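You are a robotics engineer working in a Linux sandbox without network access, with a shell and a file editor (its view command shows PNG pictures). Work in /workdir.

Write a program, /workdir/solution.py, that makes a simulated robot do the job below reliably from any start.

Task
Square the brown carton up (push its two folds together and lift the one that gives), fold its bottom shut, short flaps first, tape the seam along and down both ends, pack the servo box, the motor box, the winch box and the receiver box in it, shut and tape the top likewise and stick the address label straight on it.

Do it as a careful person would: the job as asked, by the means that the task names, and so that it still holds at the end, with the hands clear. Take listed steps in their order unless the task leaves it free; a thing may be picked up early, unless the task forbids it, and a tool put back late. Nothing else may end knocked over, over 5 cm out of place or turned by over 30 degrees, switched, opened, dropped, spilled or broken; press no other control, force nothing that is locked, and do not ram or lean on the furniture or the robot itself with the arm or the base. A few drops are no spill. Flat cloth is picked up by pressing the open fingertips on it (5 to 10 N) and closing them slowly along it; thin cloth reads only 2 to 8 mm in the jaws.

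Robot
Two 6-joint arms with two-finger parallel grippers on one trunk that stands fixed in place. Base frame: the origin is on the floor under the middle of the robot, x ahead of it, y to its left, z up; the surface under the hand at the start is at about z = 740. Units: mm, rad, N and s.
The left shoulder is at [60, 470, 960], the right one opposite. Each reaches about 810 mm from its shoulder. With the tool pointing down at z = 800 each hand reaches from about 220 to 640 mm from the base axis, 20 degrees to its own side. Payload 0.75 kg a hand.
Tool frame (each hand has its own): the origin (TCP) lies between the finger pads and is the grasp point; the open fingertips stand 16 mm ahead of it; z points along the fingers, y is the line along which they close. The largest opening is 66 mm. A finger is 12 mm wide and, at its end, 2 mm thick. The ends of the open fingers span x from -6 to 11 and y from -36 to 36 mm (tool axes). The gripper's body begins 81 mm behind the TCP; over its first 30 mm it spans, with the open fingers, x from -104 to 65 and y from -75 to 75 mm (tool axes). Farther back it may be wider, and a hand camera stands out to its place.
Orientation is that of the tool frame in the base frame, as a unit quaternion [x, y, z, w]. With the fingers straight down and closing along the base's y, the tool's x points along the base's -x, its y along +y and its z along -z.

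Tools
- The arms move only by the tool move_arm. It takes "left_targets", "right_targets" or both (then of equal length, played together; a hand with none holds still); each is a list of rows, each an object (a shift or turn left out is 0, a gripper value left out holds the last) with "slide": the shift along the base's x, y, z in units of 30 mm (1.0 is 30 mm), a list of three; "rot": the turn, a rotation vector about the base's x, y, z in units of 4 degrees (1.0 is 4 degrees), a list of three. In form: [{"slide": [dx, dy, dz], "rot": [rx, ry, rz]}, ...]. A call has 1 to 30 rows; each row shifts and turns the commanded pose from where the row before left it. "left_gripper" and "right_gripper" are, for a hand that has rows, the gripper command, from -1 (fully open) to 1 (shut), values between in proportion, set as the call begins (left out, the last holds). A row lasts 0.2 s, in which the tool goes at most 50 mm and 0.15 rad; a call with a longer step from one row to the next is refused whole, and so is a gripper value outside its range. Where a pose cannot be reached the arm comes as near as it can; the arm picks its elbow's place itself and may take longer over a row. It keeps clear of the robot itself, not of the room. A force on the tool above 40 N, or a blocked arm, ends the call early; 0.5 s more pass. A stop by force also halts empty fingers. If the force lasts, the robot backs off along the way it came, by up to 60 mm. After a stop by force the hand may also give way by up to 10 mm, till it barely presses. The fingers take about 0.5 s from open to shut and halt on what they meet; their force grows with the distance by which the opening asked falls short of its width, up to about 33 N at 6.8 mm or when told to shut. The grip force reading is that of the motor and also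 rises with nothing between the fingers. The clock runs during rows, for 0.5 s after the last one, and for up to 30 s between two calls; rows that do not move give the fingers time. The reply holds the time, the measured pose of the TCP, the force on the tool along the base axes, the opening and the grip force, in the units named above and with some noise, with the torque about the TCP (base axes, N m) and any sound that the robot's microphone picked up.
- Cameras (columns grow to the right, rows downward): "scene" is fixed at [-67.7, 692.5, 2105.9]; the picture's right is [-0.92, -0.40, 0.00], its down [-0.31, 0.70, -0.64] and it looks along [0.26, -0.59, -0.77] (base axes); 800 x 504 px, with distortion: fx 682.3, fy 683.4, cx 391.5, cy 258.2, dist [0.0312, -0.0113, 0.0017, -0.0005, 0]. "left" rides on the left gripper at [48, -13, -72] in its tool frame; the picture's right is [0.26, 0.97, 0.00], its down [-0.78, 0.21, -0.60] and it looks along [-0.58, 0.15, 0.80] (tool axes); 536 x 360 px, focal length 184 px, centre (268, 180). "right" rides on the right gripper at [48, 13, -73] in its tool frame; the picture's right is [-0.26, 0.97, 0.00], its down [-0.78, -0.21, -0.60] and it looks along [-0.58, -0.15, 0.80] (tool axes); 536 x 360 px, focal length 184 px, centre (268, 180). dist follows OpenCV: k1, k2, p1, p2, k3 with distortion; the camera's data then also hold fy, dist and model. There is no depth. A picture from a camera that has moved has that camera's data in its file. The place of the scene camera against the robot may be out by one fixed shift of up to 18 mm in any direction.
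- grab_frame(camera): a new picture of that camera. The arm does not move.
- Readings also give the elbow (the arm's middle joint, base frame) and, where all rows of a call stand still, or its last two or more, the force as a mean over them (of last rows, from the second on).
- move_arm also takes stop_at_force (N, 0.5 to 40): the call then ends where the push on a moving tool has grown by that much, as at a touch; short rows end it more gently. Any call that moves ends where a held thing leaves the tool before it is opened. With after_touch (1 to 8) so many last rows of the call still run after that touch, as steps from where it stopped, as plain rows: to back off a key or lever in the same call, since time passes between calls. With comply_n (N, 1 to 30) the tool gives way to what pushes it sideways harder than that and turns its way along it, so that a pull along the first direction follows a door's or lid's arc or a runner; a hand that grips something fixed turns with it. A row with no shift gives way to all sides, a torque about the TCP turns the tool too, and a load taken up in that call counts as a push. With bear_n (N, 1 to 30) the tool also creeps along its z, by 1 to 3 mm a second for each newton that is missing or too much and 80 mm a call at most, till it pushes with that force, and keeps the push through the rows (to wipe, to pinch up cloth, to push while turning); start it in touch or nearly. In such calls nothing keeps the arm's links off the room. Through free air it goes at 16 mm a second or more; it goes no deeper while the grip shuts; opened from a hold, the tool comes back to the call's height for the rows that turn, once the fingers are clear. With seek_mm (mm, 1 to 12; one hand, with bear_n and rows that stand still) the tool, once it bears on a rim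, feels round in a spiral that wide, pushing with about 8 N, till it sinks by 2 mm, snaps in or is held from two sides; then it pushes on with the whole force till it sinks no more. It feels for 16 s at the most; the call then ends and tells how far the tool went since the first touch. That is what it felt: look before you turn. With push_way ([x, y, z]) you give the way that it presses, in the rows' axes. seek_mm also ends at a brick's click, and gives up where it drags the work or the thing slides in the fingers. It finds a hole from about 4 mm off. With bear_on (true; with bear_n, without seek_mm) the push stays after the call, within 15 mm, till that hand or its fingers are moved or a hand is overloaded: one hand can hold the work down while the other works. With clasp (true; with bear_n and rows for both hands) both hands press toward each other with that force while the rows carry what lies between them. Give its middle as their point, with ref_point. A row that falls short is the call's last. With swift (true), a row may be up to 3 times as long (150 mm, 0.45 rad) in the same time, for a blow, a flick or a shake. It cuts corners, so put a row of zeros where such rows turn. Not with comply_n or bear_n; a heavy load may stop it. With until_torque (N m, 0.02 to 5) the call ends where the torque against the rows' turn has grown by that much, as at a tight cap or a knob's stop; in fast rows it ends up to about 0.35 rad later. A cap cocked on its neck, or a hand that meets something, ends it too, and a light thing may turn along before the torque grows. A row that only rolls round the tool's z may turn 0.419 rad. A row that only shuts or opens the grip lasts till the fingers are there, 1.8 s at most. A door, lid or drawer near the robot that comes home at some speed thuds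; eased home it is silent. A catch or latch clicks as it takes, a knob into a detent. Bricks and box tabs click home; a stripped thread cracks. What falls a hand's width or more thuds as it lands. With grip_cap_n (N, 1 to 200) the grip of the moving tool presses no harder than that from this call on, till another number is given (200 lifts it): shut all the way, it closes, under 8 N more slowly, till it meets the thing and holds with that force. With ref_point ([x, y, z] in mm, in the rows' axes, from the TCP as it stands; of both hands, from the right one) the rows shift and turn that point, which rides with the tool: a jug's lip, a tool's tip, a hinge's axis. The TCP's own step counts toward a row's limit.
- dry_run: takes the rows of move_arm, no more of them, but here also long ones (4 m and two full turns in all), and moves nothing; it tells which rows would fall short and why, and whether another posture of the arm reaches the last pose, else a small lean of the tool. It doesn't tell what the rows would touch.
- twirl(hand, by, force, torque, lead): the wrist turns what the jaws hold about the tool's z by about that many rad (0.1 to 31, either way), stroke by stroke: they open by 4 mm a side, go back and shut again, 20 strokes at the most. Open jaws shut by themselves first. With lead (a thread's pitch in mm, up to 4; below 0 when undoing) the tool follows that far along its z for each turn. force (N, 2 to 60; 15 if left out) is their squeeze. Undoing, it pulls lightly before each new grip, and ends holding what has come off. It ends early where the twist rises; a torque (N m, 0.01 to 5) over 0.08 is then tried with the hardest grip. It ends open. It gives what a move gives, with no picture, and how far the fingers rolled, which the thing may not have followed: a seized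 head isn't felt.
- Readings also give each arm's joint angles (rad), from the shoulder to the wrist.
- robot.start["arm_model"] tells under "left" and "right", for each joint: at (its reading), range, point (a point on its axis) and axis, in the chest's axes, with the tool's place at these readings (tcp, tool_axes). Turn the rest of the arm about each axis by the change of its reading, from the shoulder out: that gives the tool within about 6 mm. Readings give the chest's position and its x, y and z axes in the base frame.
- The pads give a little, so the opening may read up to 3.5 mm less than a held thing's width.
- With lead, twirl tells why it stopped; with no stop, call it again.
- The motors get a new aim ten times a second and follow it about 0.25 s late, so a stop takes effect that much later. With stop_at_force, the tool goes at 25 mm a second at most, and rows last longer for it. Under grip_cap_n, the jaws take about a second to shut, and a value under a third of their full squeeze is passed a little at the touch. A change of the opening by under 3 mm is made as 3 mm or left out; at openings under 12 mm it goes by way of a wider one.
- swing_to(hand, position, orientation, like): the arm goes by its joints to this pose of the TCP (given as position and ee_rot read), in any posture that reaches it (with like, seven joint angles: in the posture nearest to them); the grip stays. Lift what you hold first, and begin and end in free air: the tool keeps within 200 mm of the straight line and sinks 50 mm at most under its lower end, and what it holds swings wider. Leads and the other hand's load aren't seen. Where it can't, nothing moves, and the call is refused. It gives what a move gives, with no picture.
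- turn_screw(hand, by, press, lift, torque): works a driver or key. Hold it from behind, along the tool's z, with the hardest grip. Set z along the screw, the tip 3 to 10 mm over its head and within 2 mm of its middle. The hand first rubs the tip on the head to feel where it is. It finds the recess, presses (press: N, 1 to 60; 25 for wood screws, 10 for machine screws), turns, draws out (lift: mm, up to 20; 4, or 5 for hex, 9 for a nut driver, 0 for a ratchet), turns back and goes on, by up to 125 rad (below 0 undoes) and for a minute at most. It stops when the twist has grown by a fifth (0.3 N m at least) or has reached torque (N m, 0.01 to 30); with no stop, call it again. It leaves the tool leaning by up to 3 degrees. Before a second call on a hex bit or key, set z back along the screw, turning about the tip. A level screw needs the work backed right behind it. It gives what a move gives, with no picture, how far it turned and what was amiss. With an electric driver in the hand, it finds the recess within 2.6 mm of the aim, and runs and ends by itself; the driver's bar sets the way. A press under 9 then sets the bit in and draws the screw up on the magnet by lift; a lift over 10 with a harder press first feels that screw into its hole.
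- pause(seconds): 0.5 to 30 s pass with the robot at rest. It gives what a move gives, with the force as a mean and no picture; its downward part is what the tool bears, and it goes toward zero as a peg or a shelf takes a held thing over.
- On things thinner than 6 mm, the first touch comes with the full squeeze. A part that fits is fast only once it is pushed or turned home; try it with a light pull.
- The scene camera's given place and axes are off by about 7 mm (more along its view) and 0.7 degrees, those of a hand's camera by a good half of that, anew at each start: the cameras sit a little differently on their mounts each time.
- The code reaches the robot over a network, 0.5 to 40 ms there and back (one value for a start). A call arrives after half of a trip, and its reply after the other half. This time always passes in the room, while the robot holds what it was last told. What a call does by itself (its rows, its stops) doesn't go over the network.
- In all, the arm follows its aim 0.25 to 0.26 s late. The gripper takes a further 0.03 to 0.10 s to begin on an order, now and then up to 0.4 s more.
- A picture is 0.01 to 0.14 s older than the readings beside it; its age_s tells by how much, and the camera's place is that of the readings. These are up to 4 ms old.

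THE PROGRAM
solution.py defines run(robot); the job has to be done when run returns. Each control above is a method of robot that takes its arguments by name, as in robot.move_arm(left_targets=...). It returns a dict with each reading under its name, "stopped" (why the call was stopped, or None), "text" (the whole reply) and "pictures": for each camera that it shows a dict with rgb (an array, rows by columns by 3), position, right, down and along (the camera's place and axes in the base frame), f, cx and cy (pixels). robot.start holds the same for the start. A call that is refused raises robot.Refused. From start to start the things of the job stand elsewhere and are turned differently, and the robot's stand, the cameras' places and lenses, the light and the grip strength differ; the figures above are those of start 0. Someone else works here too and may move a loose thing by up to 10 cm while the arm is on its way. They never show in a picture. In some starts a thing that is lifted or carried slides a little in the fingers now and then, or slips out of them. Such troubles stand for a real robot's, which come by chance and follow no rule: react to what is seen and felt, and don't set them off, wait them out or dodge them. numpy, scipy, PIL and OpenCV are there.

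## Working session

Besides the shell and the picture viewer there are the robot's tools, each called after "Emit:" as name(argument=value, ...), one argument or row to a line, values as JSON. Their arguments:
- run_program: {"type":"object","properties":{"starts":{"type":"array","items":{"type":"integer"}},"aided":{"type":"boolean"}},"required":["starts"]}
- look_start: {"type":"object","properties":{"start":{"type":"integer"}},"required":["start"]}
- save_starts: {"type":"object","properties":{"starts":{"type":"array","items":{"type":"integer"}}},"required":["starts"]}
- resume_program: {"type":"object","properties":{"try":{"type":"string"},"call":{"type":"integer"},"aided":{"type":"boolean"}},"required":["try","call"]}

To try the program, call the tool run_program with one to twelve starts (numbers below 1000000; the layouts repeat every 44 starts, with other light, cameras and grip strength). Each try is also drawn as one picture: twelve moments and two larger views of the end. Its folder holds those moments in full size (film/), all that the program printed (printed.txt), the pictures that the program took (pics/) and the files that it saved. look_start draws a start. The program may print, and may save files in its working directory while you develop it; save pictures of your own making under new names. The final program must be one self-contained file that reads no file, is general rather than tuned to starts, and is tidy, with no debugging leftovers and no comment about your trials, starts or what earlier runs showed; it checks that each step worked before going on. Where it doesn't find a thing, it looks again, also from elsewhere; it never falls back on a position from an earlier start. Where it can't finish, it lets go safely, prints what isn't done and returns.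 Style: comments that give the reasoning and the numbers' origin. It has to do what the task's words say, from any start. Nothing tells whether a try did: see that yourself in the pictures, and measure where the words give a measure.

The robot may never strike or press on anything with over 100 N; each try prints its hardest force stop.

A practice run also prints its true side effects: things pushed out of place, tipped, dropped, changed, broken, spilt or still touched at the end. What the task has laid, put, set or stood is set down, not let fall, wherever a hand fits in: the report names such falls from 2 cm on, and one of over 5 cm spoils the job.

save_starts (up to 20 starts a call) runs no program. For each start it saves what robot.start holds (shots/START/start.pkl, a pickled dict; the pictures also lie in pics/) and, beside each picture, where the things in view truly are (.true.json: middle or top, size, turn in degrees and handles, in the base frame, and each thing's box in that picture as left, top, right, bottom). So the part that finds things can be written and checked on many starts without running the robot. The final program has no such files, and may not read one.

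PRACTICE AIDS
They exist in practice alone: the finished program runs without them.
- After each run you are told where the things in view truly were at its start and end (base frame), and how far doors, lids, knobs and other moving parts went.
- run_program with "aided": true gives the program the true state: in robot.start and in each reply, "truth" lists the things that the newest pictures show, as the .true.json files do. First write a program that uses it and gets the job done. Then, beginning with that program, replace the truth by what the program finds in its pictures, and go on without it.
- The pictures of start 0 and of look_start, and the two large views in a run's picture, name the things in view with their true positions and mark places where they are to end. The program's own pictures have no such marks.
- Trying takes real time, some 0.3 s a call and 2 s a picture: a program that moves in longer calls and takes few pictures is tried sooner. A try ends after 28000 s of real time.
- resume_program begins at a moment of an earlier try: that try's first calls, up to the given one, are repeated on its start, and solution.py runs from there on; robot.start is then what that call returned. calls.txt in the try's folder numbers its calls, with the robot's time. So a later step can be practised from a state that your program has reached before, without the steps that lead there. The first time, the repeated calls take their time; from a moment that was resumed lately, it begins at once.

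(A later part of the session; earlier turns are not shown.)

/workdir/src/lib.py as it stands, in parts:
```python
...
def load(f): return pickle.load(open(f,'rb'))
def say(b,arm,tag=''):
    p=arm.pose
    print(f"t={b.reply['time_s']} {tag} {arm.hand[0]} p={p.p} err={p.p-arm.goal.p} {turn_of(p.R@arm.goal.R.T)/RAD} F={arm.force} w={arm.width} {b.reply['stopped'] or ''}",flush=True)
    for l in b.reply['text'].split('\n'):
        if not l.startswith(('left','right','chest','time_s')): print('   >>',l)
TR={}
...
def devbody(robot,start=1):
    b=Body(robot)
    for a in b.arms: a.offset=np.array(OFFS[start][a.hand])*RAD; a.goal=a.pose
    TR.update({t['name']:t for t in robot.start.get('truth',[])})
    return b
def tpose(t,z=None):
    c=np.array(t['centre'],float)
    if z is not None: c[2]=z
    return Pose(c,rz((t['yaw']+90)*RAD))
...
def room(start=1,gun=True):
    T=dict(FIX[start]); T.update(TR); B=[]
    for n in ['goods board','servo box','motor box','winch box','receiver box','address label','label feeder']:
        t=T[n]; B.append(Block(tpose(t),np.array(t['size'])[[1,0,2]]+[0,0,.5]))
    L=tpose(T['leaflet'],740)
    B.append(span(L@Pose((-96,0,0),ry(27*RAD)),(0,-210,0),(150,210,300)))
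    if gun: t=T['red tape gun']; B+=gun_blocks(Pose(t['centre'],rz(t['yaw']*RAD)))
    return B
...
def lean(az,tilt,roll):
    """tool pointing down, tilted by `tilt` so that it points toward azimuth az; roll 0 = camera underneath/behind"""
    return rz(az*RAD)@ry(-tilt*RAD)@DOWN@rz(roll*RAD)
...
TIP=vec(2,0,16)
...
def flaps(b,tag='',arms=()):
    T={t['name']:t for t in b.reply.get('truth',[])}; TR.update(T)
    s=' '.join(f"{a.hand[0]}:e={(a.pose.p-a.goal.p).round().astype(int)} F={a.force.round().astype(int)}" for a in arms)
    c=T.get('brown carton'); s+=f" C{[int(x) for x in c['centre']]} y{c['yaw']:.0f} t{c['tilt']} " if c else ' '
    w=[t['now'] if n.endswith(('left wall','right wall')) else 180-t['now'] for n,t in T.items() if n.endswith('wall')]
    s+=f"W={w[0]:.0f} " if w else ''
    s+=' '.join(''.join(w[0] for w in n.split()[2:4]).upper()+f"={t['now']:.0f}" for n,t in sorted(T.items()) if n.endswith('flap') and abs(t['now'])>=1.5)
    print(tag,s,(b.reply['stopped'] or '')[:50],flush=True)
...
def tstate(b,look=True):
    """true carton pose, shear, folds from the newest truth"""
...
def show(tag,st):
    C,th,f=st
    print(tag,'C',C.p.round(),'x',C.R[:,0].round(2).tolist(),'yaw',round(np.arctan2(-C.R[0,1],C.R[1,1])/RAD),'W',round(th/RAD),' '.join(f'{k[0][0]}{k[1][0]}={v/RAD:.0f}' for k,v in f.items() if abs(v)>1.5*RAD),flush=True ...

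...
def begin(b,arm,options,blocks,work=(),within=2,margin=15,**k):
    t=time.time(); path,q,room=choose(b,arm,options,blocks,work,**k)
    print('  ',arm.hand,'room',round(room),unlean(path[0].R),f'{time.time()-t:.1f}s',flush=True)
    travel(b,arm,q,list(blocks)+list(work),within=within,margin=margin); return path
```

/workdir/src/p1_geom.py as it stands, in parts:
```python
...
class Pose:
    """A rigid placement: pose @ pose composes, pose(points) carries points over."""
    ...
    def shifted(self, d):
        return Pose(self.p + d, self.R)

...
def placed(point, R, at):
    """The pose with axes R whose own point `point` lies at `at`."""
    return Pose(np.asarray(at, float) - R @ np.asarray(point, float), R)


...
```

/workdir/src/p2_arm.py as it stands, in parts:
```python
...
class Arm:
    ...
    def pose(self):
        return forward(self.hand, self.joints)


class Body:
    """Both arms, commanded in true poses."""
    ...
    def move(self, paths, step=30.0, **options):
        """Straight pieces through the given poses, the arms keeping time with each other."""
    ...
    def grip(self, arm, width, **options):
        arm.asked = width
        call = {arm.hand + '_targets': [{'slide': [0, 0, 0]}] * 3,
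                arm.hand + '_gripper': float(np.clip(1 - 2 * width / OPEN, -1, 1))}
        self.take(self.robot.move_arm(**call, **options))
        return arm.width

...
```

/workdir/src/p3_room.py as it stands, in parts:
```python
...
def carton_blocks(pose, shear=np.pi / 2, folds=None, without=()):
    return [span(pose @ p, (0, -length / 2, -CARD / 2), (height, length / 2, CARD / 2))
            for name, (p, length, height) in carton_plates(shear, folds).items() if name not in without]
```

```bash
cd /workdir; python3 -c "
import json
d=json.load(open('shots/1/pics/000_scene.true.json'))
print(type(d), list(d.keys()) if isinstance(d,dict) else '')
for k,v in d.items():
    if isinstance(v,list):
        for t in v: print({k:v for k,v in t.items() if k!='box'} if isinstance(t,dict) else t)
    else: print(k,v)
"; ls v | head -80
```

```text
<class 'dict'> ['time_s', 'things']
time_s 0.0
{'name': 'brown carton', 'centre': [395.0, -148.0, 742.0], 'size': [240.0, 101.0, 4.0], 'yaw': -90.0, 'tilt': 0, 'foot_top_z': [740.0, 743.0]}
{'name': 'servo box', 'centre': [289.0, 159.0, 765.0], 'size': [66.0, 48.0, 32.0], 'yaw': -96.0, 'tilt': 0, 'foot_top_z': [749.0, 781.0]}
{'name': 'brown carton inside', 'top': [350.0, -148.0, 828.0], 'size': [228.0, 158.0], 'yaw': -90.0}
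{'name': 'motor box', 'centre': [279.0, 59.0, 769.0], 'size': [68.0, 44.0, 40.0], 'yaw': -96.0, 'tilt': 0, 'foot_top_z': [749.0, 789.0]}
{'name': 'winch box', 'centre': [382.0, 149.0, 767.0], 'size': [64.0, 46.0, 36.0], 'yaw': -96.0, 'tilt': 0, 'foot_top_z': [749.0, 785.0]}
{'name': 'receiver box', 'centre': [372.0, 50.0, 761.0], 'size': [60.0, 44.0, 24.0], 'yaw': -96.0, 'tilt': 0, 'foot_top_z': [749.0, 773.0]}
{'name': 'address label', 'centre': [519.0, 82.0, 815.0], 'size': [76.0, 114.0, 0.0], 'yaw': -90.0, 'tilt': 0, 'foot_top_z': [814.0, 816.0]}
{'name': 'goods board', 'centre': [331.0, 104.0, 744.0], 'size': [200.0, 190.0, 9.0], 'yaw': -96.0, 'tilt': 0, 'foot_top_z': [740.0, 749.0]}
{'name': 'brown carton back wall', 'centre': [395.0, -318.0, 752.0], 'moves': 'turns', 'axis': [-1.0, 0.0, 0.0], 'pivot': [395.0, -438.0, 750.0], 'now': 178.0, 'shut_open': [90.0, 0.0]}
{'name': 'brown carton back bottom flap', 'centre': [301.0, -318.0, 752.0], 'handles': [[267.0, -357.0, 752.0]], 'moves': 'turns', 'axis': [0.0, -1.0, 0.0], 'pivot': [344.0, -318.0, 752.0], 'now': 0.0, 'shut_open': [90.0, 0.0]}
{'name': 'brown carton left wall', 'centre': [395.0, -113.0, 749.0], 'moves': 'turns', 'axis': [-1.0, 0.0, 0.0], 'pivot': [395.0, -198.0, 750.0], 'now': 2.0, 'shut_open': [90.0, 0.0]}
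{'name': 'brown carton front bottom flap', 'centre': [301.0, -148.0, 742.0], 'handles': [[266.0, -109.0, 742.0]], 'moves': 'turns', 'axis': [0.0, 1.0, 0.0], 'pivot': [344.0, -148.0, 742.0], 'now': 0.0, 'shut_open': [90.0, 0.0]}
{'name': 'brown carton left bottom flap', 'centre': [305.0, -113.0, 749.0], 'handles': [[270.0, -140.0, 750.0]], 'moves': 'turns', 'axis': [0.0, -1.0, 0.03], 'pivot': [348.0, -113.0, 749.0], 'now': 0.0, 'shut_open': [90.0, 0.0]}
{'name': 'brown carton right wall', 'centre': [395.0, -353.0, 745.0], 'moves': 'turns', 'axis': [-1.0, 0.0, 0.0], 'pivot': [395.0, -268.0, 743.0], 'now': 2.0, 'shut_open': [90.0, 0.0]}
{'name': 'brown carton right bottom flap', 'centre': [305.0, -353.0, 745.0], 'handles': [[270.0, -326.0, 744.0]], 'moves': 'turns', 'axis': [0.0, 1.0, -0.03], 'pivot': [348.0, -353.0, 745.0], 'now': -0.0, 'shut_open': [90.0, 0.0]}
{'name': 'brown carton back top flap', 'centre': [489.0, -318.0, 752.0], 'handles': [[524.0, -318.0, 752.0]], 'moves': 'turns', 'axis': [0.0, 1.0, 0.0], 'pivot': [446.0, -318.0, 752.0], 'now': 0.0, 'shut_open': [90.0, 0.0]}
a.png
b.png
m.png
```

```bash
cd /workdir; cat runs/019_start1/solution.py; cat runs/019_start1/printed.txt | head -50; echo; cat runs/023_start1/solution.py; python3 - <<'E'
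import json
for s in range(20):
    T={}
    for c in ('scene','left','right'):
        T.update({t['name']:t for t in json.load(open(f'shots/{s}/pics/000_{c}.true.json'))['things']})
    g=lambda n:(tuple(int(v) for v in T[n]['centre'][:2]),int(T[n]['yaw'])) if n in T else None
    print(s,'cart',g('brown carton'),'label',g('address label'),'board',g('goods board'),'gun',g('red tape gun'),'leaf',g('leaflet'))
E
```

```text
import sys; sys.path.insert(0,'/workdir/src')
from lib import *
def run(robot):
    b=devbody(robot); L,Rt=b.left,b.right
    C=Pose([395,-148,740])
    RR=lean(90,10,90)
    pr=lambda y,z: placed(TIP,RR,C([15,y,z]))
    tell(b,'0',[Rt])
    b.take(robot.pause(seconds=30)); b.take(robot.pause(seconds=30)); tell(b,'60s',[Rt])
    for y in (-135,-150,-165,-185,-210,-240):
        b.go(Rt,pr(y,155),step=6); tell(b,f'back{y}',[Rt])
    for k in range(3):
        b.take(robot.pause(seconds=10)); tell(b,'',[Rt])
0 r:err=[0. 0. 0.] F=[-10 -13   5] | carton [396, -138, 743] y-90 t1 | LBF=0 RBF=-0 FTF=0 LTF=0 RTF=0  W [86.4] 
60s r:err=[ 0.8  3.4 -0.6] F=[-1 -6  7] | carton [399, -141, 743] y-91 t0 | LBF=0 RBF=-0 LTF=0 RTF=0  W [89.0] 
back-135 r:err=[ -4.9   3.6 -10.6] F=[10  4 -2] | carton [396, -135, 742] y-92 t0 | LBF=0 RBF=-0 LTF=0 RTF=0  W [85.2] 
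back-150 r:err=[-3.2  0.4 -0.5] F=[10  5 -3] | carton [396, -136, 746] y-91 t2 | LBF=0 RBF=-0 FTF=0 LTF=0 RTF=0  W [76.9] 
back-165 r:err=[-1.  -0.7 -0.8] F=[10  4 -2] | carton [397, -136, 748] y-91 t3 | LBF=0 RBF=-0 FTF=0 LTF=0 RTF=0  W [70.6] 
back-185 r:err=[-2.2  0.9 -1.3] F=[ 6  3 -5] | carton [396, -136, 751] y-91 t5 | LBF=0 RBF=-0 FTF=0 LTF=0 RTF=0  W [62.1] 
back-210 r:err=[-1.7  0.8  0.6] F=[10  3 -3] | carton [396, -136, 742] y-91 t0 | LBF=0 BTF=0 FTF=0 LTF=0 RTF=0  W [33.2] 
back-240 r:err=[-2.3  0.5  0.4] F=[11  3 -2] | carton [396, -136, 742] y-91 t0 | LBF=0 BTF=0 FTF=0 LTF=0  W [33.2] 
 r:err=[-3.4  0.   1. ] F=[ 7  2 -3] | carton [396, -136, 742] y-91 t0 | LBF=0 BTF=0 FTF=0 LTF=0  W [33.2] 
 r:err=[-3.9 -0.   1.6] F=[ 4  0 -2] | carton [396, -137, 742] y-91 t0 | LBF=0 BTF=0 FTF=0 LTF=0  W [33.2] 
 r:err=[-3.6 -0.7  3. ] F=[ 3  2 -2] | carton [396, -137, 742] y-91 t0 | LBF=0 BTF=0 FTF=0 LTF=0  W [33.2] 

import sys; sys.path.insert(0,'/workdir/src')
from lib import *
def run(robot):
    b=devbody(robot); L,Rt=b.left,b.right
    st=tstate(b); show('0',st); RM=room()
    P=L.pose; b.go(L,P.shifted([0,6,8]),P.shifted([0,8,40]),P.shifted([0,60,200]),step=12)
    C,th,f=st
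    h=170*np.sin(th)
    b.grip(Rt,40)
    opts=[]
    for az in (-30,-15,0,15,30,45):
      for tilt in (55,65,75):
        for roll in (90,270):
          for yaw in (0,-30,30):
            R0=C.R@ry((90-tilt)*RAD)@lean(az,90,roll)
            g=Pose(C([-112,-80,h+6]),R0)
            opts.append([g.shifted(-R0[:,2]*45),g,Pose(g.p+[10,0,90],ry(20*RAD)@R0),Pose([420,-250,1010],rz(yaw*RAD)@ry(tilt*RAD)@R0)])
    path=begin(b,Rt,opts,RM,carton_blocks(*st))
    b.go(Rt,path[1],step=10); print('w',b.grip(Rt,0)); flaps(b,'grip',[Rt])
    b.go(Rt,path[2],step=15); flaps(b,'up',[Rt])
    b.go(Rt,path[3],step=15); st=tstate(b); show('hang',st)
    b.go(Rt,Pose([420,-250,740+245],path[3].R),step=8); st=tstate(b); show('down',st)
    b.grip(Rt,50); b.go(Rt,Rt.pose.shifted(-Rt.pose.R[:,2]*80)); st=tstate(b); show('free',st)
    shot(b,'scene','a0',True)
0 cart ((350, -270), -95) label ((529, -4), -90) board ((339, -6), -92) gun None leaf ((723, -315), -91)
1 cart ((395, -148), -90) label ((519, 82), -90) board ((331, 104), -96) gun None leaf None
2 cart ((435, -172), -88) label ((576, 95), -86) board ((390, 113), -85) gun None leaf None
3 cart ((362, -75), -97) label ((520, 198), -91) board ((335, 198), -85) gun None leaf None
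4 cart ((363, -127), -89) label ((523, 144), -87) board ((334, 156), -95) gun None leaf None
5 cart ((395, -198), -90) label ((519, 32), -90) board ((340, 57), -90) gun None leaf None
6 cart ((437, -89), -86) label ((619, 182), -90) board ((427, 214), -94) gun None leaf None
7 cart ((442, -161), -93) label ((630, 86), -91) board ((431, 106), -91) gun None leaf None
8 cart ((459, -171), -95) label ((619, 82), -90) board ((426, 116), -87) gun None leaf None
9 cart None label ((569, 82), -90) board ((390, 107), -90) gun None leaf None
10 cart ((374, -205), -96) label ((528, 45), -97) board ((339, 61), -93) gun None leaf None
11 cart ((462, -116), -85) label ((630, 165), -97) board ((433, 166), -87) gun None leaf None
12 cart ((417, -164), -89) label ((569, 82), -90) board ((383, 110), -87) gun None leaf None
13 cart ((481, -128), -86) label ((619, 132), -90) board ((437, 153), -81) gun None leaf None
14 cart ((419, -85), -81) label ((572, 185), -91) board ((373, 211), -90) gun None leaf None
15 cart ((408, -183), -98) label ((574, 102), -85) board ((374, 108), -88) gun None leaf None
16 cart ((395, -48), -90) label ((519, 182), -90) board ((329, 197), -94) gun None leaf None
17 cart ((465, -215), -79) label ((619, 32), -90) board ((434, 59), -93) gun None leaf None
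18 cart ((495, -148), -90) label ((619, 82), -90) board None gun ((515, -553), 10) leaf None
19 cart ((448, -236), -89) label ((619, 32), -90) board None gun ((529, -590), 10) leaf None
```

```bash
cd /workdir; cat runs/011_start1/solution.py; cat runs/011_start1/printed.txt | cut -c1-200; cat runs/011_start1/calls.txt | head -12
```

```text
import sys; sys.path.insert(0,'/workdir/src')
from lib import *
def run(robot):
    b=devbody(robot); L,Rt=b.left,b.right
    C=tpose(TR['brown carton'],740)
    RL=lean(-75,35,270); pl=lambda y,z: placed([2,0,16],RL,C([30,y,z]))
    RR=lean(90,10,90)
    pr=lambda y,z: placed([2,0,16],RR,C([15,y,z]))
    b.move({L:[pl(135,150)],Rt:[pr(-305,120)]},grips={L:0,Rt:0})
    b.go(L,pl(128,30),within=2); b.go(Rt,pr(-303,30),within=2)
    b.go(L,pl(125,1),within=2,step=10); b.go(Rt,pr(-301,2),within=2,step=10)
    b.go(Rt,pr(-258,2),step=4,press=[Rt]); tell(b,'push')
    b.go(Rt,*[pr(-260+z*z/340,z) for z in (10,20,30,40,55)],step=4,press=[Rt]); tell(b,'z55')
    for th in (30,40,50):
        b.go(Rt,pr(-107-170*np.cos(th*RAD),170*np.sin(th*RAD)-10),step=6,press=[Rt]); tell(b,f'th{th}')
    shot(b,'scene','a1')
    b.go(L,placed([2,0,16],lean(-75,55,270),C([30,131,3])),step=8,press=[L])
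    for th in (60,70,80,90,100):
        b.go(Rt,pr(-113-170*np.cos(th*RAD),170*np.sin(th*RAD)-15),step=6,press=[Rt]); tell(b,f'th{th}')
    shot(b,'scene','a2')
    for th in (90,80,70,60):
        b.go(Rt,pr(-120-170*np.cos(th*RAD),155),step=6); tell(b,f'back{th}')
    b.robot.pause(seconds=5)
    shot(b,'scene','a3')
push l:err=[1.6 6.2 2.6] F=[ 5  3 12] r:err=[  4.7 -24.   -1. ] F=[  2 -23   0] | carton [396, -137, 742] y-89 t0 | pe gun [467, -516, 769] y4 t0 | RBF=-0 BTF=0 LTF=0 RTF=-0  W [2.0] 
z55 l:err=[1.9 7.6 2.5] F=[ 4  4 14] r:err=[  3.4 -18.4   2.4] F=[ -2 -17  -3] | carton [396, -135, 742] y-90 t0 | pe gun [467, -516, 769] y4 t0 | RBF=-0 BTF=0 LTF=0 RTF=0  W [21.2] 
th30 l:err=[1.8 7.5 2.6] F=[ 2  5 13] r:err=[ 2.2 -9.6 -0.3] F=[ 0 -6 -7] | carton [395, -135, 744] y-90 t1 | pe gun [467, -516, 769] y4 t0 | RBF=-0 BTF=0 LTF=0 RTF=0  W [24.9] 
th40 l:err=[1.8 7.5 2.6] F=[ 3  3 14] r:err=[ 2.8 -9.6  1.4] F=[ 0 -8 -4] | carton [395, -136, 742] y-90 t0 | RBF=-0 BTF=0 FTF=0 LTF=0 RTF=0  W [37.8] 
th50 l:err=[2.2 7.4 2.7] F=[ 3  4 13] r:err=[ 4.2 -8.4  4.6] F=[ 0 -8 -1] | carton [396, -137, 742] y-90 t0 | LBF=0 RBF=-0 BTF=0 LTF=0 RTF=0  W [48.9] 
    a1 carton [396, -137, 742] y-90 t0 | LBF=0 RBF=-0 BTF=0 LTF=0 RTF=0 BW=131 LW=49 RW=49 
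th60 l:err=[ 0.2  0.6 -0.4] F=[-2  2  2] r:err=[  2.2 -17.3   0. ] F=[-2 -9  2] | carton [395, -137, 742] y-90 t0 | LBF=0 RBF=-0 BTF=0 LTF=0 RTF=0  W [53.1] 
th70 l:err=[-0.2  0.8 -0.6] F=[-2  2  2] r:err=[  4.  -15.9   5.8] F=[-6 -8  5] | carton [396, -138, 742] y-90 t0 | LBF=0 RBF=-0 BTF=0 LTF=0 RTF=0  W [64.5] 
th80 l:err=[-0.2  0.8 -0.6] F=[0 2 2] r:err=[  3.5 -11.5  -3.5] F=[-7 -6  4] | carton [396, -138, 743] y-90 t0 | LBF=0 RBF=-0 FTF=1 LTF=0 RTF=0  W [78.2] 
th90 l:err=[ 1.4  1.7 -0. ] F=[-3  7  1] r:err=[  2.9 -17.2  -4.4] F=[-11 -13   4] | carton [396, -138, 743] y-90 t1 | LBF=0 RBF=-0 FTF=0 LTF=0 RTF=0  W [86.4] 
th100 l:err=[ 3.9  4.1 -0.2] F=[-2  6  1] r:err=[  3.1 -16.1  -9.8] F=[ -8 -12   1] | carton [398, -192, 749] y-91 t3 | LBF=0 RBF=-0 LTF=0 RTF=0  W [118.8] 
    a2 carton [398, -192, 749] y-91 t3 | LBF=0 RBF=-0 LTF=0 RTF=0 BW=61 LW=119 RW=119 
back90 l:err=[ 1.   2.  -0.3] F=[-2  2  0] r:err=[ -1.7 -10.9 -10.9] F=[10  5 -1] | carton [395, -144, 742] y-90 t0 | LBF=0 RBF=-0 LTF=0 RTF=0  W [88.5] 
back80 l:err=[0.8 1.4 0.1] F=[-1  2  1] r:err=[-3.3 -3.6 -4.6] F=[11  4 -2] | carton [395, -144, 742] y-90 t0 | LBF=0 RBF=-0 LTF=0 RTF=0  W [80.3] 
back70 l:err=[0.8 1.4 0.1] F=[-1  2  0] r:err=[-5.6 -4.  -1.6] F=[11  3 -3] | carton [395, -144, 742] y-91 t0 | LBF=0 RBF=-0 BTF=0 LTF=0 RTF=0  W [69.0] 
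back60 l:err=[0.8 1.4 0.1] F=[-2  1  0] r:err=[-6.  -3.4 -1.7] F=[ 7  2 -3] | carton [395, -144, 742] y-91 t0 | LBF=0 BTF=0 LTF=0 RTF=0  W [47.9] 
    a3 carton [395, -144, 742] y-91 t0 | BBF=0 LBF=0 BTF=0 LTF=0 RTF=0 BW=134 LW=46 RW=46 
1 2.7 s move_arm
2 4.1 s move_arm
3 4.8 s move_arm
4 5.5 s move_arm
5 6.2 s move_arm
6 6.9 s move_arm
7 8.1 s move_arm
8 8.8 s move_arm
9 9.5 s move_arm
10 10.6 s move_arm
11 11.3 s move_arm
12 12.0 s move_arm
```

```bash
cd /workdir; cat > solution.py <<'E'
import sys; sys.path.insert(0,'/workdir/src')
from lib import *
def run(robot):
    b=devbody(robot); L,Rt=b.left,b.right
    C=tpose(TR['brown carton'],740)
    RL=lean(-75,35,270); pl=lambda y,z: placed(TIP,RL,C([10,y,z]))
    RR=lean(90,20,90); s=-np.sign(RR[1,1]); F=vec(2,33*s,16)
    pr=lambda y,z: placed(F,RR,C([0,y,z]))
    b.move({L:[pl(135,150)],Rt:[pr(-305,120)]},grips={L:0})
    b.go(L,pl(128,30),within=2); b.go(Rt,pr(-303,30),within=2)
    b.go(L,pl(125,1),within=2,step=10); b.go(Rt,pr(-301,2),within=2,step=10)
    b.go(Rt,pr(-256,2),step=4,press=[Rt]); flaps(b,'push',b.arms)
    b.go(Rt,*[pr(-258+z*z/340,z) for z in (10,20,30,40,55)],step=4,press=[Rt]); flaps(b,'z55',b.arms)
    def arc(th,dy,dz):
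        b.go(Rt,pr(dy-170*np.cos(th*RAD),170*np.sin(th*RAD)-dz),step=6,press=[Rt]); flaps(b,f'th{th}',b.arms)
    for th in (30,40,50,60,70): arc(th,-105,14)
    arc(80,-107,24)
    b.go(L,pl(150,4),step=6); flaps(b,'lout',b.arms)
    b.go(L,pl(160,40),pl(260,200),step=20)
    for th in (90,100,110,120,130,140): arc(th,-110-(th-90)*.4,24)
    for th in (130,120,110,100,90,80,70,60,50): arc(th,-120-max(0,th-90)*.4,14)
    b.go(Rt,Rt.pose.shifted([0,-15,10]),Rt.pose.shifted([0,-20,100]))
    st=tstate(b); show('free',st)
E
```

```text
(no output)
```

Emit:
run_program(
  starts=[1],
  aided=true,
)

```text
start 1: the program ran to its end; ended at 58 s after 43 calls; force stops 1, the hardest at 40 N; side effects: none; picture: runs/025_start1/film.png
truly, at the start (base frame, mm): brown carton middle [395.0, -148.0, 742.0], turned -90.0 degrees; servo box middle [289.0, 159.0, 765.0], turned -96.0 degrees; brown carton inside top [350.0, -148.0, 828.0], turned -90.0 degrees; motor box middle [279.0, 59.0, 769.0], turned -96.0 degrees; winch box middle [382.0, 149.0, 767.0], turned -96.0 degrees; receiver box middle [372.0, 50.0, 761.0], turned -96.0 degrees; address label middle [519.0, 82.0, 815.0], turned -90.0 degrees; goods board middle [331.0, 104.0, 744.0], turned -96.0 degrees; brown carton back wall middle [395.0, -318.0, 752.0], turned to 178.0 degrees (shut 90.0, open 0.0); brown carton back bottom flap middle [301.0, -318.0, 752.0], turned to 0.0 degrees (shut 90.0, open 0.0); brown carton left wall middle [395.0, -113.0, 749.0], turned to 2.0 degrees (shut 90.0, open 0.0); brown carton front bottom flap middle [301.0, -148.0, 742.0], turned to 0.0 degrees (shut 90.0, open 0.0); brown carton left bottom flap middle [305.0, -113.0, 749.0], turned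 to 0.0 degrees (shut 90.0, open 0.0); brown carton right wall middle [395.0, -353.0, 745.0], turned to 2.0 degrees (shut 90.0, open 0.0); brown carton right bottom flap middle [305.0, -353.0, 745.0], turned to -0.0 degrees (shut 90.0, open 0.0); brown carton back top flap middle [489.0, -318.0, 752.0], turned to 0.0 degrees (shut 90.0, open 0.0)
truly, at the end (base frame, mm): brown carton middle [403.0, -136.0, 743.0], turned -93.0 degrees; servo box middle [272.0, 185.0, 765.0], turned -93.0 degrees; motor box middle [267.0, 86.0, 769.0], turned -93.0 degrees; winch box middle [366.0, 180.0, 767.0], turned -93.0 degrees; receiver box middle [363.0, 90.0, 761.0], turned -94.0 degrees; address label middle [519.0, 82.0, 815.0], turned -90.0 degrees; brown carton back wall middle [396.0, -240.0, 881.0], turned to 127.6 degrees (shut 90.0, open 0.0); brown carton back top flap middle [489.0, -244.0, 887.0], turned to -4.8 degrees (shut 90.0, open 0.0); brown carton right wall middle [394.0, -310.0, 811.0], turned to 52.4 degrees (shut 90.0, open 0.0); brown carton back bottom flap middle [302.0, -236.0, 879.0], turned to 0.0 degrees (shut 90.0, open 0.0); brown carton right top flap middle [484.0, -313.0, 813.0], turned to -0.0 degrees (shut 90.0, open 0.0); goods board middle [316.0, 133.0, 744.0], turned -93.0 degrees; brown carton right bottom flap middle [305.0, -305.0, 809.0], turned to -0.0 degrees (shut 90.0, open 0.0); label feeder middle [545.0, 82.0, 777.0], turned -90.0 degrees; brown carton left wall middle [405.0, -67.0, 813.0], turned to 52.4 degrees (shut 90.0, open 0.0); brown carton left bottom flap middle [315.0, -63.0, 811.0], turned to 0.0 degrees (shut 90.0, open 0.0)
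truly, parts that move: brown carton back wall turns from 90 (shut) to 0 (open) degrees: 178 at the start, 45 to 178 on the way, 127.6 at the end; brown carton back bottom flap turns from 90 (shut) to 0 (open) degrees: 0 at the start, 0 to 0 on the way, 0 at the end; brown carton left wall turns from 90 (shut) to 0 (open) degrees: 2 at the start, 2 to 135 on the way, 52.4 at the end; brown carton front bottom flap turns from 90 (shut) to 0 (open) degrees: 0 at the start, 0 to 1.3 on the way, 1.2 at the end; brown carton left bottom flap turns from 90 (shut) to 0 (open) degrees: 0 at the start, 0 to 0 on the way, 0 at the end; brown carton right wall turns from 90 (shut) to 0 (open) degrees: 2 at the start, 2 to 135 on the way, 52.4 at the end; brown carton right bottom flap turns from 90 (shut) to 0 (open) degrees: -0 at the start, -0 to -0 on the way, -0 at the end; brown carton back top flap turns from 90 (shut) to 0 (open) degrees: 0 at the start, -17.7 to 0 on the way, -4.8 at the end
push l:e=[3 1 4] F=[-3 10 26] r:e=[  8 -27   0] F=[ -4 -28   0] C[404, -142, 742] y-89 t0 W=3  
z55 l:e=[6 4 4] F=[ 0  6 26] r:e=[  7 -18   1] F=[ -1 -12  -7] C[405, -140, 742] y-90 t0 W=23  
th30 l:e=[6 4 4] F=[ 1  5 24] r:e=[ 3 -5 -1] F=[ 0 -3 -7] C[404, -140, 746] y-90 t2 W=26  
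th40 l:e=[5 2 3] F=[ 1  5 22] r:e=[ 3 -3 -1] F=[ 1 -4 -7] C[404, -141, 742] y-90 t0 W=40  
th50 l:e=[5 2 3] F=[ 0  4 22] r:e=[ 4 -4  0] F=[ 1 -3 -7] C[404, -142, 744] y-90 t1 W=49  
th60 l:e=[4 3 2] F=[ 0  5 22] r:e=[ 4 -4  0] F=[ 1 -3 -7] C[404, -142, 744] y-90 t1 W=59  
th70 l:e=[4 3 2] F=[ 0  4 23] r:e=[ 4 -2  3] F=[-4 -4 -4] C[404, -143, 745] y-90 t1 W=70  
th80 l:e=[4 3 2] F=[ 0  4 22] r:e=[ 9 -6  7] F=[ -7 -12  10] C[405, -143, 743] y-89 t1 W=80  
lout l:e=[-4 -5  0] F=[  9 -12   4] r:e=[ 7 -3  7] F=[-6 -8 10] C[406, -140, 742] y-89 t0 W=80  
th90 l:e=[ -3   9 -20] F=[ 6 -6 -3] r:e=[ 7 -4  6] F=[-6 -6  9] C[406, -139, 742] y-89 t0 W=90  
th100 l:e=[ -3   9 -20] F=[ 6 -6 -3] r:e=[ 7 -4  6] F=[-6 -4  8] C[406, -139, 742] y-89 t0 W=100  
th110 l:e=[ -3   9 -20] F=[ 6 -4 -3] r:e=[ 6 -2  5] F=[-6 -5  7] C[406, -139, 742] y-89 t0 W=110  
th120 l:e=[ -2   9 -19] F=[ 6 -4 -2] r:e=[ 5 -3  3] F=[-1 -2  6] C[406, -144, 742] y-90 t0 W=122  
th130 l:e=[ -3   9 -20] F=[ 5 -4 -4] r:e=[ 6 -9  1] F=[-11 -15  12] C[405, -154, 745] y-90 t2 W=135 BT=-5 
th140 l:e=[ -3   9 -20] F=[-1  1 -2] r:e=[0 0 0] F=[0 0 5] C[409, -148, 742] y-90 t0 W=135 BT=-18 stopped in row 5 (right hand): the force on the to
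th130 l:e=[ -3   9 -20] F=[-1  0 -2] r:e=[-3 -1 -4] F=[ 9  7 -4] C[400, -151, 743] y-92 t1 W=131 BT=-5 
th120 l:e=[ -3   9 -19] F=[-2  1 -1] r:e=[-3  0 -4] F=[ 9  7 -2] C[399, -149, 742] y-92 t0 W=121 BT=-5 
th110 l:e=[ -3   9 -19] F=[-1  1  0] r:e=[-1 -1 -3] F=[10  7 -3] C[399, -149, 742] y-92 t0 W=110 BT=-5 
th100 l:e=[ -3   9 -19] F=[ 0  0 -1] r:e=[-1 -1 -2] F=[10  7 -3] C[399, -149, 742] y-92 t0 W=101 BT=-5 
th90 l:e=[ -3   9 -19] F=[-1  1  0] r:e=[-3  1 -3] F=[10  6 -3] C[399, -149, 742] y-92 t0 W=92 BT=-5 
th80 l:e=[ -3   9 -19] F=[-1  1  0] r:e=[-2  1  0] F=[10  4 -4] C[399, -149, 742] y-92 t0 W=82 BT=-5 
th70 l:e=[ -3   9 -19] F=[ 0  1 -1] r:e=[0 1 2] F=[10  3  0] C[399, -149, 742] y-92 t0 W=76 BT=-5 
th60 l:e=[ -3   9 -19] F=[ 0  0 -1] r:e=[1 1 5] F=[ 0 -1  6] C[403, -147, 742] y-92 t1 W=66 BT=-5 
th50 l:e=[ -3   9 -19] F=[-1  0  0] r:e=[-2  1  2] F=[1 0 6] C[403, -136, 743] y-93 t1 W=52 BT=-5 
free C [ 403. -136.  743.] x [1.0, -0.04, 0.02] yaw -3 W 52 bt=-5
```

```bash
cd /workdir
cat > solution.py <<'E'
import sys; sys.path.insert(0,'/workdir/src')
from lib import *
def run(robot):
    b=devbody(robot); L,Rt=b.left,b.right
    st=tstate(b); show('0',st); RM=room(); C,th,f=st
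    b.go(L,L.pose.shifted([-30,60,60]))
    h=170*np.sin(th); yc=-85*np.cos(th)
    b.grip(Rt,50)
    W=vec(345,-130,740); psi=-70*RAD
    def cart(al,ps,P): return placed((135.5,yc,0),rz(ps)@ry(al*RAD),P)
    P0=C([135.5,yc,0]); P1=W-rz(psi)@vec(h/2,0,0); Pm=W-vec(h/2,0,0)
    cs=[cart(a,C.yaw*(1-t),P0+t*(Pm-P0)) for a,t in ((10,0),(20,.15),(35,.5),(50,.85),(65,1),(78,1),(90,1))]
    cs+=[cart(90,psi*t,W-rz(psi*t)@vec(h/2,0,0)+Z*3) for t in (.33,.67,1)]
    opts=[]
    for az in (0,15,30,45):
        for roll in (90,270):
            G=Pose([-112,yc,h+2],ry(5*RAD)@lean(az,90,roll))
            opts.append([C@G@Pose([0,0,-50]),C@G]+[c@G for c in cs])
    path=begin(b,Rt,opts,RM,carton_blocks(*st))
    b.go(Rt,path[1],step=10,within=2); print('w',b.grip(Rt,0)); flaps(b,'grip',[Rt])
    for k in (3,6,8,11):
        pass
    b.go(Rt,*path[2:5],step=12); show('35',tstate(b))
    b.go(Rt,*path[5:7],step=12); show('65',tstate(b))
    b.go(Rt,*path[7:9],step=12); show('90',tstate(b))
    b.go(Rt,*path[9:],step=15); show('yaw',tstate(b))
    b.go(Rt,path[-1].shifted(-Z*3),within=2)
    b.grip(Rt,40); b.go(Rt,Rt.pose.shifted(-Rt.pose.R[:,2]*80)); st=tstate(b); show('free',st)
E
```

```text
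(no output)
```

Emit:
resume_program(
  try="025_start1",
  call=43,
  aided=true,
)

```text
start 1: the program ran to its end; ended at 91 s after 39 calls; force stops 1, the hardest at 40 N; side effects: none; picture: runs/026_start1/film.png
truly, at the start (base frame, mm): brown carton middle [395.0, -148.0, 742.0], turned -90.0 degrees; servo box middle [289.0, 159.0, 765.0], turned -96.0 degrees; brown carton inside top [350.0, -148.0, 828.0], turned -90.0 degrees; motor box middle [279.0, 59.0, 769.0], turned -96.0 degrees; winch box middle [382.0, 149.0, 767.0], turned -96.0 degrees; receiver box middle [372.0, 50.0, 761.0], turned -96.0 degrees; address label middle [519.0, 82.0, 815.0], turned -90.0 degrees; goods board middle [331.0, 104.0, 744.0], turned -96.0 degrees; brown carton back wall middle [395.0, -318.0, 752.0], turned to 178.0 degrees (shut 90.0, open 0.0); brown carton back bottom flap middle [301.0, -318.0, 752.0], turned to 0.0 degrees (shut 90.0, open 0.0); brown carton left wall middle [395.0, -113.0, 749.0], turned to 2.0 degrees (shut 90.0, open 0.0); brown carton front bottom flap middle [301.0, -148.0, 742.0], turned to 0.0 degrees (shut 90.0, open 0.0); brown carton left bottom flap middle [305.0, -113.0, 749.0], turned to 0.0 degrees (shut 90.0, open 0.0); brown carton right wall middle [395.0, -353.0, 745.0], turned to 2.0 degrees (shut 90.0, open 0.0); brown carton right bottom flap middle [305.0, -353.0, 745.0], turned to -0.0 degrees (shut 90.0, open 0.0); brown carton back top flap middle [489.0, -318.0, 752.0], turned to 0.0 degrees (shut 90.0, open 0.0)
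truly, at the end (base frame, mm): servo box middle [272.0, 185.0, 765.0], turned -93.0 degrees; brown carton inside top [357.0, -134.0, 829.0], turned -93.0 degrees; motor box middle [267.0, 86.0, 769.0], turned -93.0 degrees; winch box middle [366.0, 180.0, 767.0], turned -93.0 degrees; receiver box middle [363.0, 90.0, 761.0], turned -94.0 degrees; address label middle [519.0, 82.0, 815.0], turned -90.0 degrees; brown carton back wall middle [396.0, -240.0, 881.0], turned to 127.6 degrees (shut 90.0, open 0.0); brown carton back bottom flap middle [302.0, -236.0, 879.0], turned to 0.0 degrees (shut 90.0, open 0.0); brown carton back top flap middle [489.0, -244.0, 887.0], turned to -4.8 degrees (shut 90.0, open 0.0); goods board middle [316.0, 133.0, 744.0], turned -93.0 degrees; brown carton right wall middle [394.0, -310.0, 811.0], turned to 52.4 degrees (shut 90.0, open 0.0); brown carton right bottom flap middle [305.0, -305.0, 809.0], turned to -0.0 degrees (shut 90.0, open 0.0); brown carton left wall middle [405.0, -67.0, 813.0], turned to 52.4 degrees (shut 90.0, open 0.0); label feeder middle [545.0, 82.0, 777.0], turned -90.0 degrees; brown carton left bottom flap middle [315.0, -63.0, 811.0], turned to 0.0 degrees (shut 90.0, open 0.0); brown carton right top flap middle [484.0, -313.0, 813.0], turned to -0.0 degrees (shut 90.0, open 0.0)
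truly, parts that move: brown carton back wall turns from 90 (shut) to 0 (open) degrees: 178 at the start, 45 to 178 on the way, 127.6 at the end; brown carton back bottom flap turns from 90 (shut) to 0 (open) degrees: 0 at the start, 0 to 0 on the way, 0 at the end; brown carton left wall turns from 90 (shut) to 0 (open) degrees: 2 at the start, 2 to 135 on the way, 52.4 at the end; brown carton front bottom flap turns from 90 (shut) to 0 (open) degrees: 0 at the start, 0 to 1.3 on the way, 1.2 at the end; brown carton left bottom flap turns from 90 (shut) to 0 (open) degrees: 0 at the start, 0 to 0 on the way, 0 at the end; brown carton right wall turns from 90 (shut) to 0 (open) degrees: 2 at the start, 2 to 135 on the way, 52.4 at the end; brown carton right bottom flap turns from 90 (shut) to 0 (open) degrees: -0 at the start, -0 to -0 on the way, -0 at the end; brown carton back top flap turns from 90 (shut) to 0 (open) degrees: 0 at the start, -17.7 to 0 on the way, -4.8 at the end
0 C [ 403. -136.  743.] x [1.0, -0.04, 0.02] yaw -3 W 52 bt=-5
   right room -12 (-3, 86, -90) 0.1s
w 0.0
grip r:e=[-55   2  27] F=[-1  2  1] C[403, -136, 743] y-93 t1 W=52 BT=-5 LT=7 
35 C [ 403. -136.  743.] x [1.0, -0.04, 0.03] yaw -2 W 52 lt=7 bt=-5
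65 C [ 403. -136.  743.] x [1.0, -0.04, 0.03] yaw -2 W 52 lt=7 bt=-5
90 C [ 403. -136.  743.] x [1.0, -0.05, 0.02] yaw -3 W 52 ft=-3 lt=7 bt=-5
yaw C [ 403. -136.  744.] x [1.0, -0.04, 0.02] yaw -2 W 52 ft=-3 lt=7 bt=-5
free C [ 403. -136.  743.] x [1.0, -0.04, 0.02] yaw -3 W 52 ft=-3 lt=7 bt=-5
```

```bash
cd /workdir; cat runs/026_start1/calls.txt | sed -n 40,60p; cat >> src/lib.py <<'E'
_take=Body.take
def _loud(self,reply):
    _take(self,reply)
    for l in reply.get('text','').split('\n'):
        if l.strip() and not l.startswith(('left_','right_','chest','time_s')) and not getattr(self,'quiet',False): print('   >>',l[:230],flush=True)
Body.take=_loud
E
cat > solution.py <<'E'
import sys; sys.path.insert(0,'/workdir/src')
from lib import *
def run(robot):
    b=devbody(robot); L,Rt=b.left,b.right
    st=tstate(b); show('0',st); RM=room(); C,th,f=st
    b.go(L,L.pose.shifted([-30,60,60]))
    h=170*np.sin(th); yc=-85*np.cos(th)
    b.grip(Rt,60)
    W=vec(345,-130,740); psi=-70*RAD
    def cart(al,ps,P): return placed((135.5,yc,0),rz(ps)@ry(al*RAD),P)
    P0=C([135.5,yc,0]); P1=W-rz(psi)@vec(h/2,0,0); Pm=W-vec(h/2,0,0)
    cs=[cart(a,C.yaw*(1-t),P0+t*(Pm-P0)) for a,t in ((25,0.05),(35,.3),(50,.75),(65,1),(78,1),(90,1))]
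    cs+=[cart(90,psi*t,W-rz(psi*t)@vec(h/2,0,0)+Z*3) for t in (.33,.67,1)]
    opts=[]
    for az in (0,15,30,45):
        for roll in (90,270):
            G=Pose([-60,0,0],lean(az,90,roll)); K=Pose([-50.5,yc,h+2])
            g=C@K@Pose(R=ry(27*RAD))@G
            opts.append([(g@Pose([0,0,-50])).shifted(-Z*14),g.shifted(-Z*14),g]+[c@K@G for c in cs])
    path=begin(b,Rt,opts,RM,carton_blocks(*st)); say(b,Rt)
    b.go(Rt,path[1],step=10,within=2); say(b,Rt); b.go(Rt,path[2],step=4,grips={Rt:0},rest=2); print('w',Rt.width); flaps(b,'grip',[Rt])
    b.go(Rt,*path[3:5],step=12); show('35',tstate(b))
    b.go(Rt,*path[5:7],step=12); show('65',tstate(b))
    b.go(Rt,*path[7:9],step=12); show('90',tstate(b))
    b.go(Rt,*path[9:],step=15); show('yaw',tstate(b))
    b.go(Rt,path[-1].shifted(-Z*3),within=2)
    b.grip(Rt,40); b.go(Rt,Rt.pose.shifted(-Rt.pose.R[:,2]*80)); st=tstate(b); show('free',st)
E
```

```text
40 57.5 s move_arm
41 57.5 s grab_frame
42 57.5 s grab_frame
43 57.5 s grab_frame
44 57.6 s grab_frame
45 57.6 s grab_frame
46 57.6 s grab_frame
47 58.8 s move_arm
48 60.1 s move_arm
49 66.6 s move_arm
50 67.3 s move_arm
51 68.0 s move_arm
52 68.7 s move_arm
53 69.4 s move_arm
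54 70.2 s move_arm
55 70.9 s move_arm
56 71.6 s move_arm
57 72.3 s move_arm
58 73.0 s move_arm
59 73.7 s move_arm
60 75.1 s move_arm
```

Emit:
resume_program(
  try="025_start1",
  call=43,
  aided=true,
)

```text
start 1: the program ran to its end; ended at 89 s after 35 calls; force stops 0; side effects: none; picture: runs/027_start1/film.png
truly, at the start (base frame, mm): brown carton middle [395.0, -148.0, 742.0], turned -90.0 degrees; servo box middle [289.0, 159.0, 765.0], turned -96.0 degrees; brown carton inside top [350.0, -148.0, 828.0], turned -90.0 degrees; motor box middle [279.0, 59.0, 769.0], turned -96.0 degrees; winch box middle [382.0, 149.0, 767.0], turned -96.0 degrees; receiver box middle [372.0, 50.0, 761.0], turned -96.0 degrees; address label middle [519.0, 82.0, 815.0], turned -90.0 degrees; goods board middle [331.0, 104.0, 744.0], turned -96.0 degrees; brown carton back wall middle [395.0, -318.0, 752.0], turned to 178.0 degrees (shut 90.0, open 0.0); brown carton back bottom flap middle [301.0, -318.0, 752.0], turned to 0.0 degrees (shut 90.0, open 0.0); brown carton left wall middle [395.0, -113.0, 749.0], turned to 2.0 degrees (shut 90.0, open 0.0); brown carton front bottom flap middle [301.0, -148.0, 742.0], turned to 0.0 degrees (shut 90.0, open 0.0); brown carton left bottom flap middle [305.0, -113.0, 749.0], turned to 0.0 degrees (shut 90.0, open 0.0); brown carton right wall middle [395.0, -353.0, 745.0], turned to 2.0 degrees (shut 90.0, open 0.0); brown carton right bottom flap middle [305.0, -353.0, 745.0], turned to -0.0 degrees (shut 90.0, open 0.0); brown carton back top flap middle [489.0, -318.0, 752.0], turned to 0.0 degrees (shut 90.0, open 0.0)
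truly, at the end (base frame, mm): brown carton middle [293.0, -43.0, 876.0], turned -160.0 degrees; servo box middle [272.0, 185.0, 765.0], turned -93.0 degrees; brown carton inside top [323.0, -124.0, 921.0], turned -160.0 degrees; motor box middle [267.0, 86.0, 769.0], turned -93.0 degrees; winch box middle [366.0, 180.0, 767.0], turned -93.0 degrees; receiver box middle [363.0, 90.0, 761.0], turned -94.0 degrees; address label middle [519.0, 82.0, 815.0], turned -90.0 degrees; brown carton back bottom flap middle [325.0, -216.0, 970.0], turned to -2.8 degrees (shut 90.0, open 0.0); brown carton left bottom flap middle [423.0, -87.0, 966.0], turned to 0.0 degrees (shut 90.0, open 0.0); brown carton front bottom flap middle [293.0, -44.0, 970.0], turned to 1.0 degrees (shut 90.0, open 0.0); brown carton back wall middle [324.0, -214.0, 876.0], turned to 100.0 degrees (shut 90.0, open 0.0); brown carton right bottom flap middle [194.0, -170.0, 966.0], turned to -0.0 degrees (shut 90.0, open 0.0); brown carton left wall middle [423.0, -87.0, 876.0], turned to 80.0 degrees (shut 90.0, open 0.0); goods board middle [316.0, 133.0, 744.0], turned -93.0 degrees; brown carton right wall middle [194.0, -170.0, 876.0], turned to 80.0 degrees (shut 90.0, open 0.0); brown carton back top flap middle [325.0, -216.0, 783.0], turned to -3.9 degrees (shut 90.0, open 0.0)
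truly, parts that move: brown carton back wall turns from 90 (shut) to 0 (open) degrees: 178 at the start, 97.5 to 178 on the way, 100 at the end; brown carton back bottom flap turns from 90 (shut) to 0 (open) degrees: 0 at the start, -16.9 to 0 on the way, -2.8 at the end; brown carton left wall turns from 90 (shut) to 0 (open) degrees: 2 at the start, 2 to 82.5 on the way, 80 at the end; brown carton front bottom flap turns from 90 (shut) to 0 (open) degrees: 0 at the start, 0 to 1 on the way, 1 at the end; brown carton left bottom flap turns from 90 (shut) to 0 (open) degrees: 0 at the start, 0 to 0 on the way, 0 at the end; brown carton right wall turns from 90 (shut) to 0 (open) degrees: 2 at the start, 2 to 82.5 on the way, 80 at the end; brown carton right bottom flap turns from 90 (shut) to 0 (open) degrees: -0 at the start, -0 to -0 on the way, -0 at the end; brown carton back top flap turns from 90 (shut) to 0 (open) degrees: 0 at the start, -4.8 to 0 on the way, -3.9 at the end
4.014]
   >> stops so far: 1, the hardest at 40 N
   >> right joints allow a turn about the tool's z of: [2.094, -3.84]
   >> stops so far: 1, the hardest at 40 N
t=66.8  r p=[ 248.7 -183.3  911.6] err=[ 0.1 -1.3 -1.1] [-0.1  0.1 -0.5] F=[ 0.7 -5.3 -0.7] w=59.9 
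   >> stops so far: 1, the hardest at 40 N
   >> right joints allow a turn about the tool's z of: [1.92, -4.014]
   >> stops so far: 1, the hardest at 40 N
   >> right joints allow a turn about the tool's z of: [1.92, -4.014]
   >> stops so far: 1, the hardest at 40 N
t=69.0  r p=[ 294.  -182.8  889.8] err=[ 0.5  1.1 -1.1] [ 0.1  0.2 -0. ] F=[ 1.1 -3.9 -2.1] w=59.9 
   >> stops so far: 1, the hardest at 40 N
   >> right joints allow a turn about the tool's z of: [2.094, -3.84]
   >> stops so far: 1, the hardest at 40 N
w 3.3
grip r:e=[1 3 1] F=[ 1 -1 -8] C[396, -123, 754] y-93 t5 W=48 BB=-15 BT=-5 LT=3 
   >> right joints allow a turn about the tool's z of: [2.618, -3.316]
   >> stops so far: 1, the hardest at 40 N
35 C [ 361. -146.  805.] x [0.89, -0.04, -0.46] yaw -3 W 64 lt=5 bt=-5 bb=-7
   >> right joints allow a turn about the tool's z of: [3.316, -2.793]
   >> stops so far: 1, the hardest at 40 N
65 C [ 274. -118.  828.] x [0.77, -0.02, -0.64] yaw -1 W 68 lt=5 bt=-5 bb=-17
   >> right joints allow a turn about the tool's z of: [3.665, -2.269]
   >> stops so far: 1, the hardest at 40 N
90 C [ 252. -104.  877.] x [-0.0, -0.01, -1.0] yaw -1 W 66 lt=5 bt=-4 bb=-2
   >> right joints allow a turn about the tool's z of: [2.618, -3.316]
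   >> stops so far: 1, the hardest at 40 N
yaw C [288. -45. 876.] x [0.0, -0.0, -1.0] yaw -68 W 80 lt=6 bt=-4
   >> right joints allow a turn about the tool's z of: [2.618, -3.491]
   >> stops so far: 1, the hardest at 40 N
   >> right joints allow a turn about the tool's z of: [2.618, -3.491]
   >> stops so far: 1, the hardest at 40 N
   >> right joints allow a turn about the tool's z of: [2.618, -3.491]
   >> stops so far: 1, the hardest at 40 N
   >> right joints allow a turn about the tool's z of: [2.618, -3.491]
   >> stops so far: 1, the hardest at 40 N
   >> right joints allow a turn about the tool's z of: [2.618, -3.491]
   >> stops so far: 1, the hardest at 40 N
   >> right joints allow a turn about the tool's z of: [2.618, -3.491]
   >> stops so far: 1, the hardest at 40 N
   >> right joints allow a turn about the tool's z of: [2.618, -3.316]
   >> stops so far: 1, the hardest at 40 N
free C [293. -43. 876.] x [0.0, -0.0, -1.0] yaw -70 W 80 lt=6 bt=-4 bb=-3
```

```bash
cd /workdir; sed -i "s/not l.startswith(('left_','right_','chest','time_s')) and not getattr/not l.startswith(('left','right','chest','time_s','stops so far')) and not getattr/" src/lib.py; tail -3 runs/027_start1/calls.txt; ls runs/027_start1/film
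```

```text
76 88.5 s grab_frame
77 88.5 s grab_frame
78 88.5 s grab_frame
00_58s.png
01_58s.png
02_65s.png
03_71s.png
04_73s.png
05_76s.png
06_76s.png
07_79s.png
08_82s.png
09_87s.png
10_88s.png
11_89s.png
```

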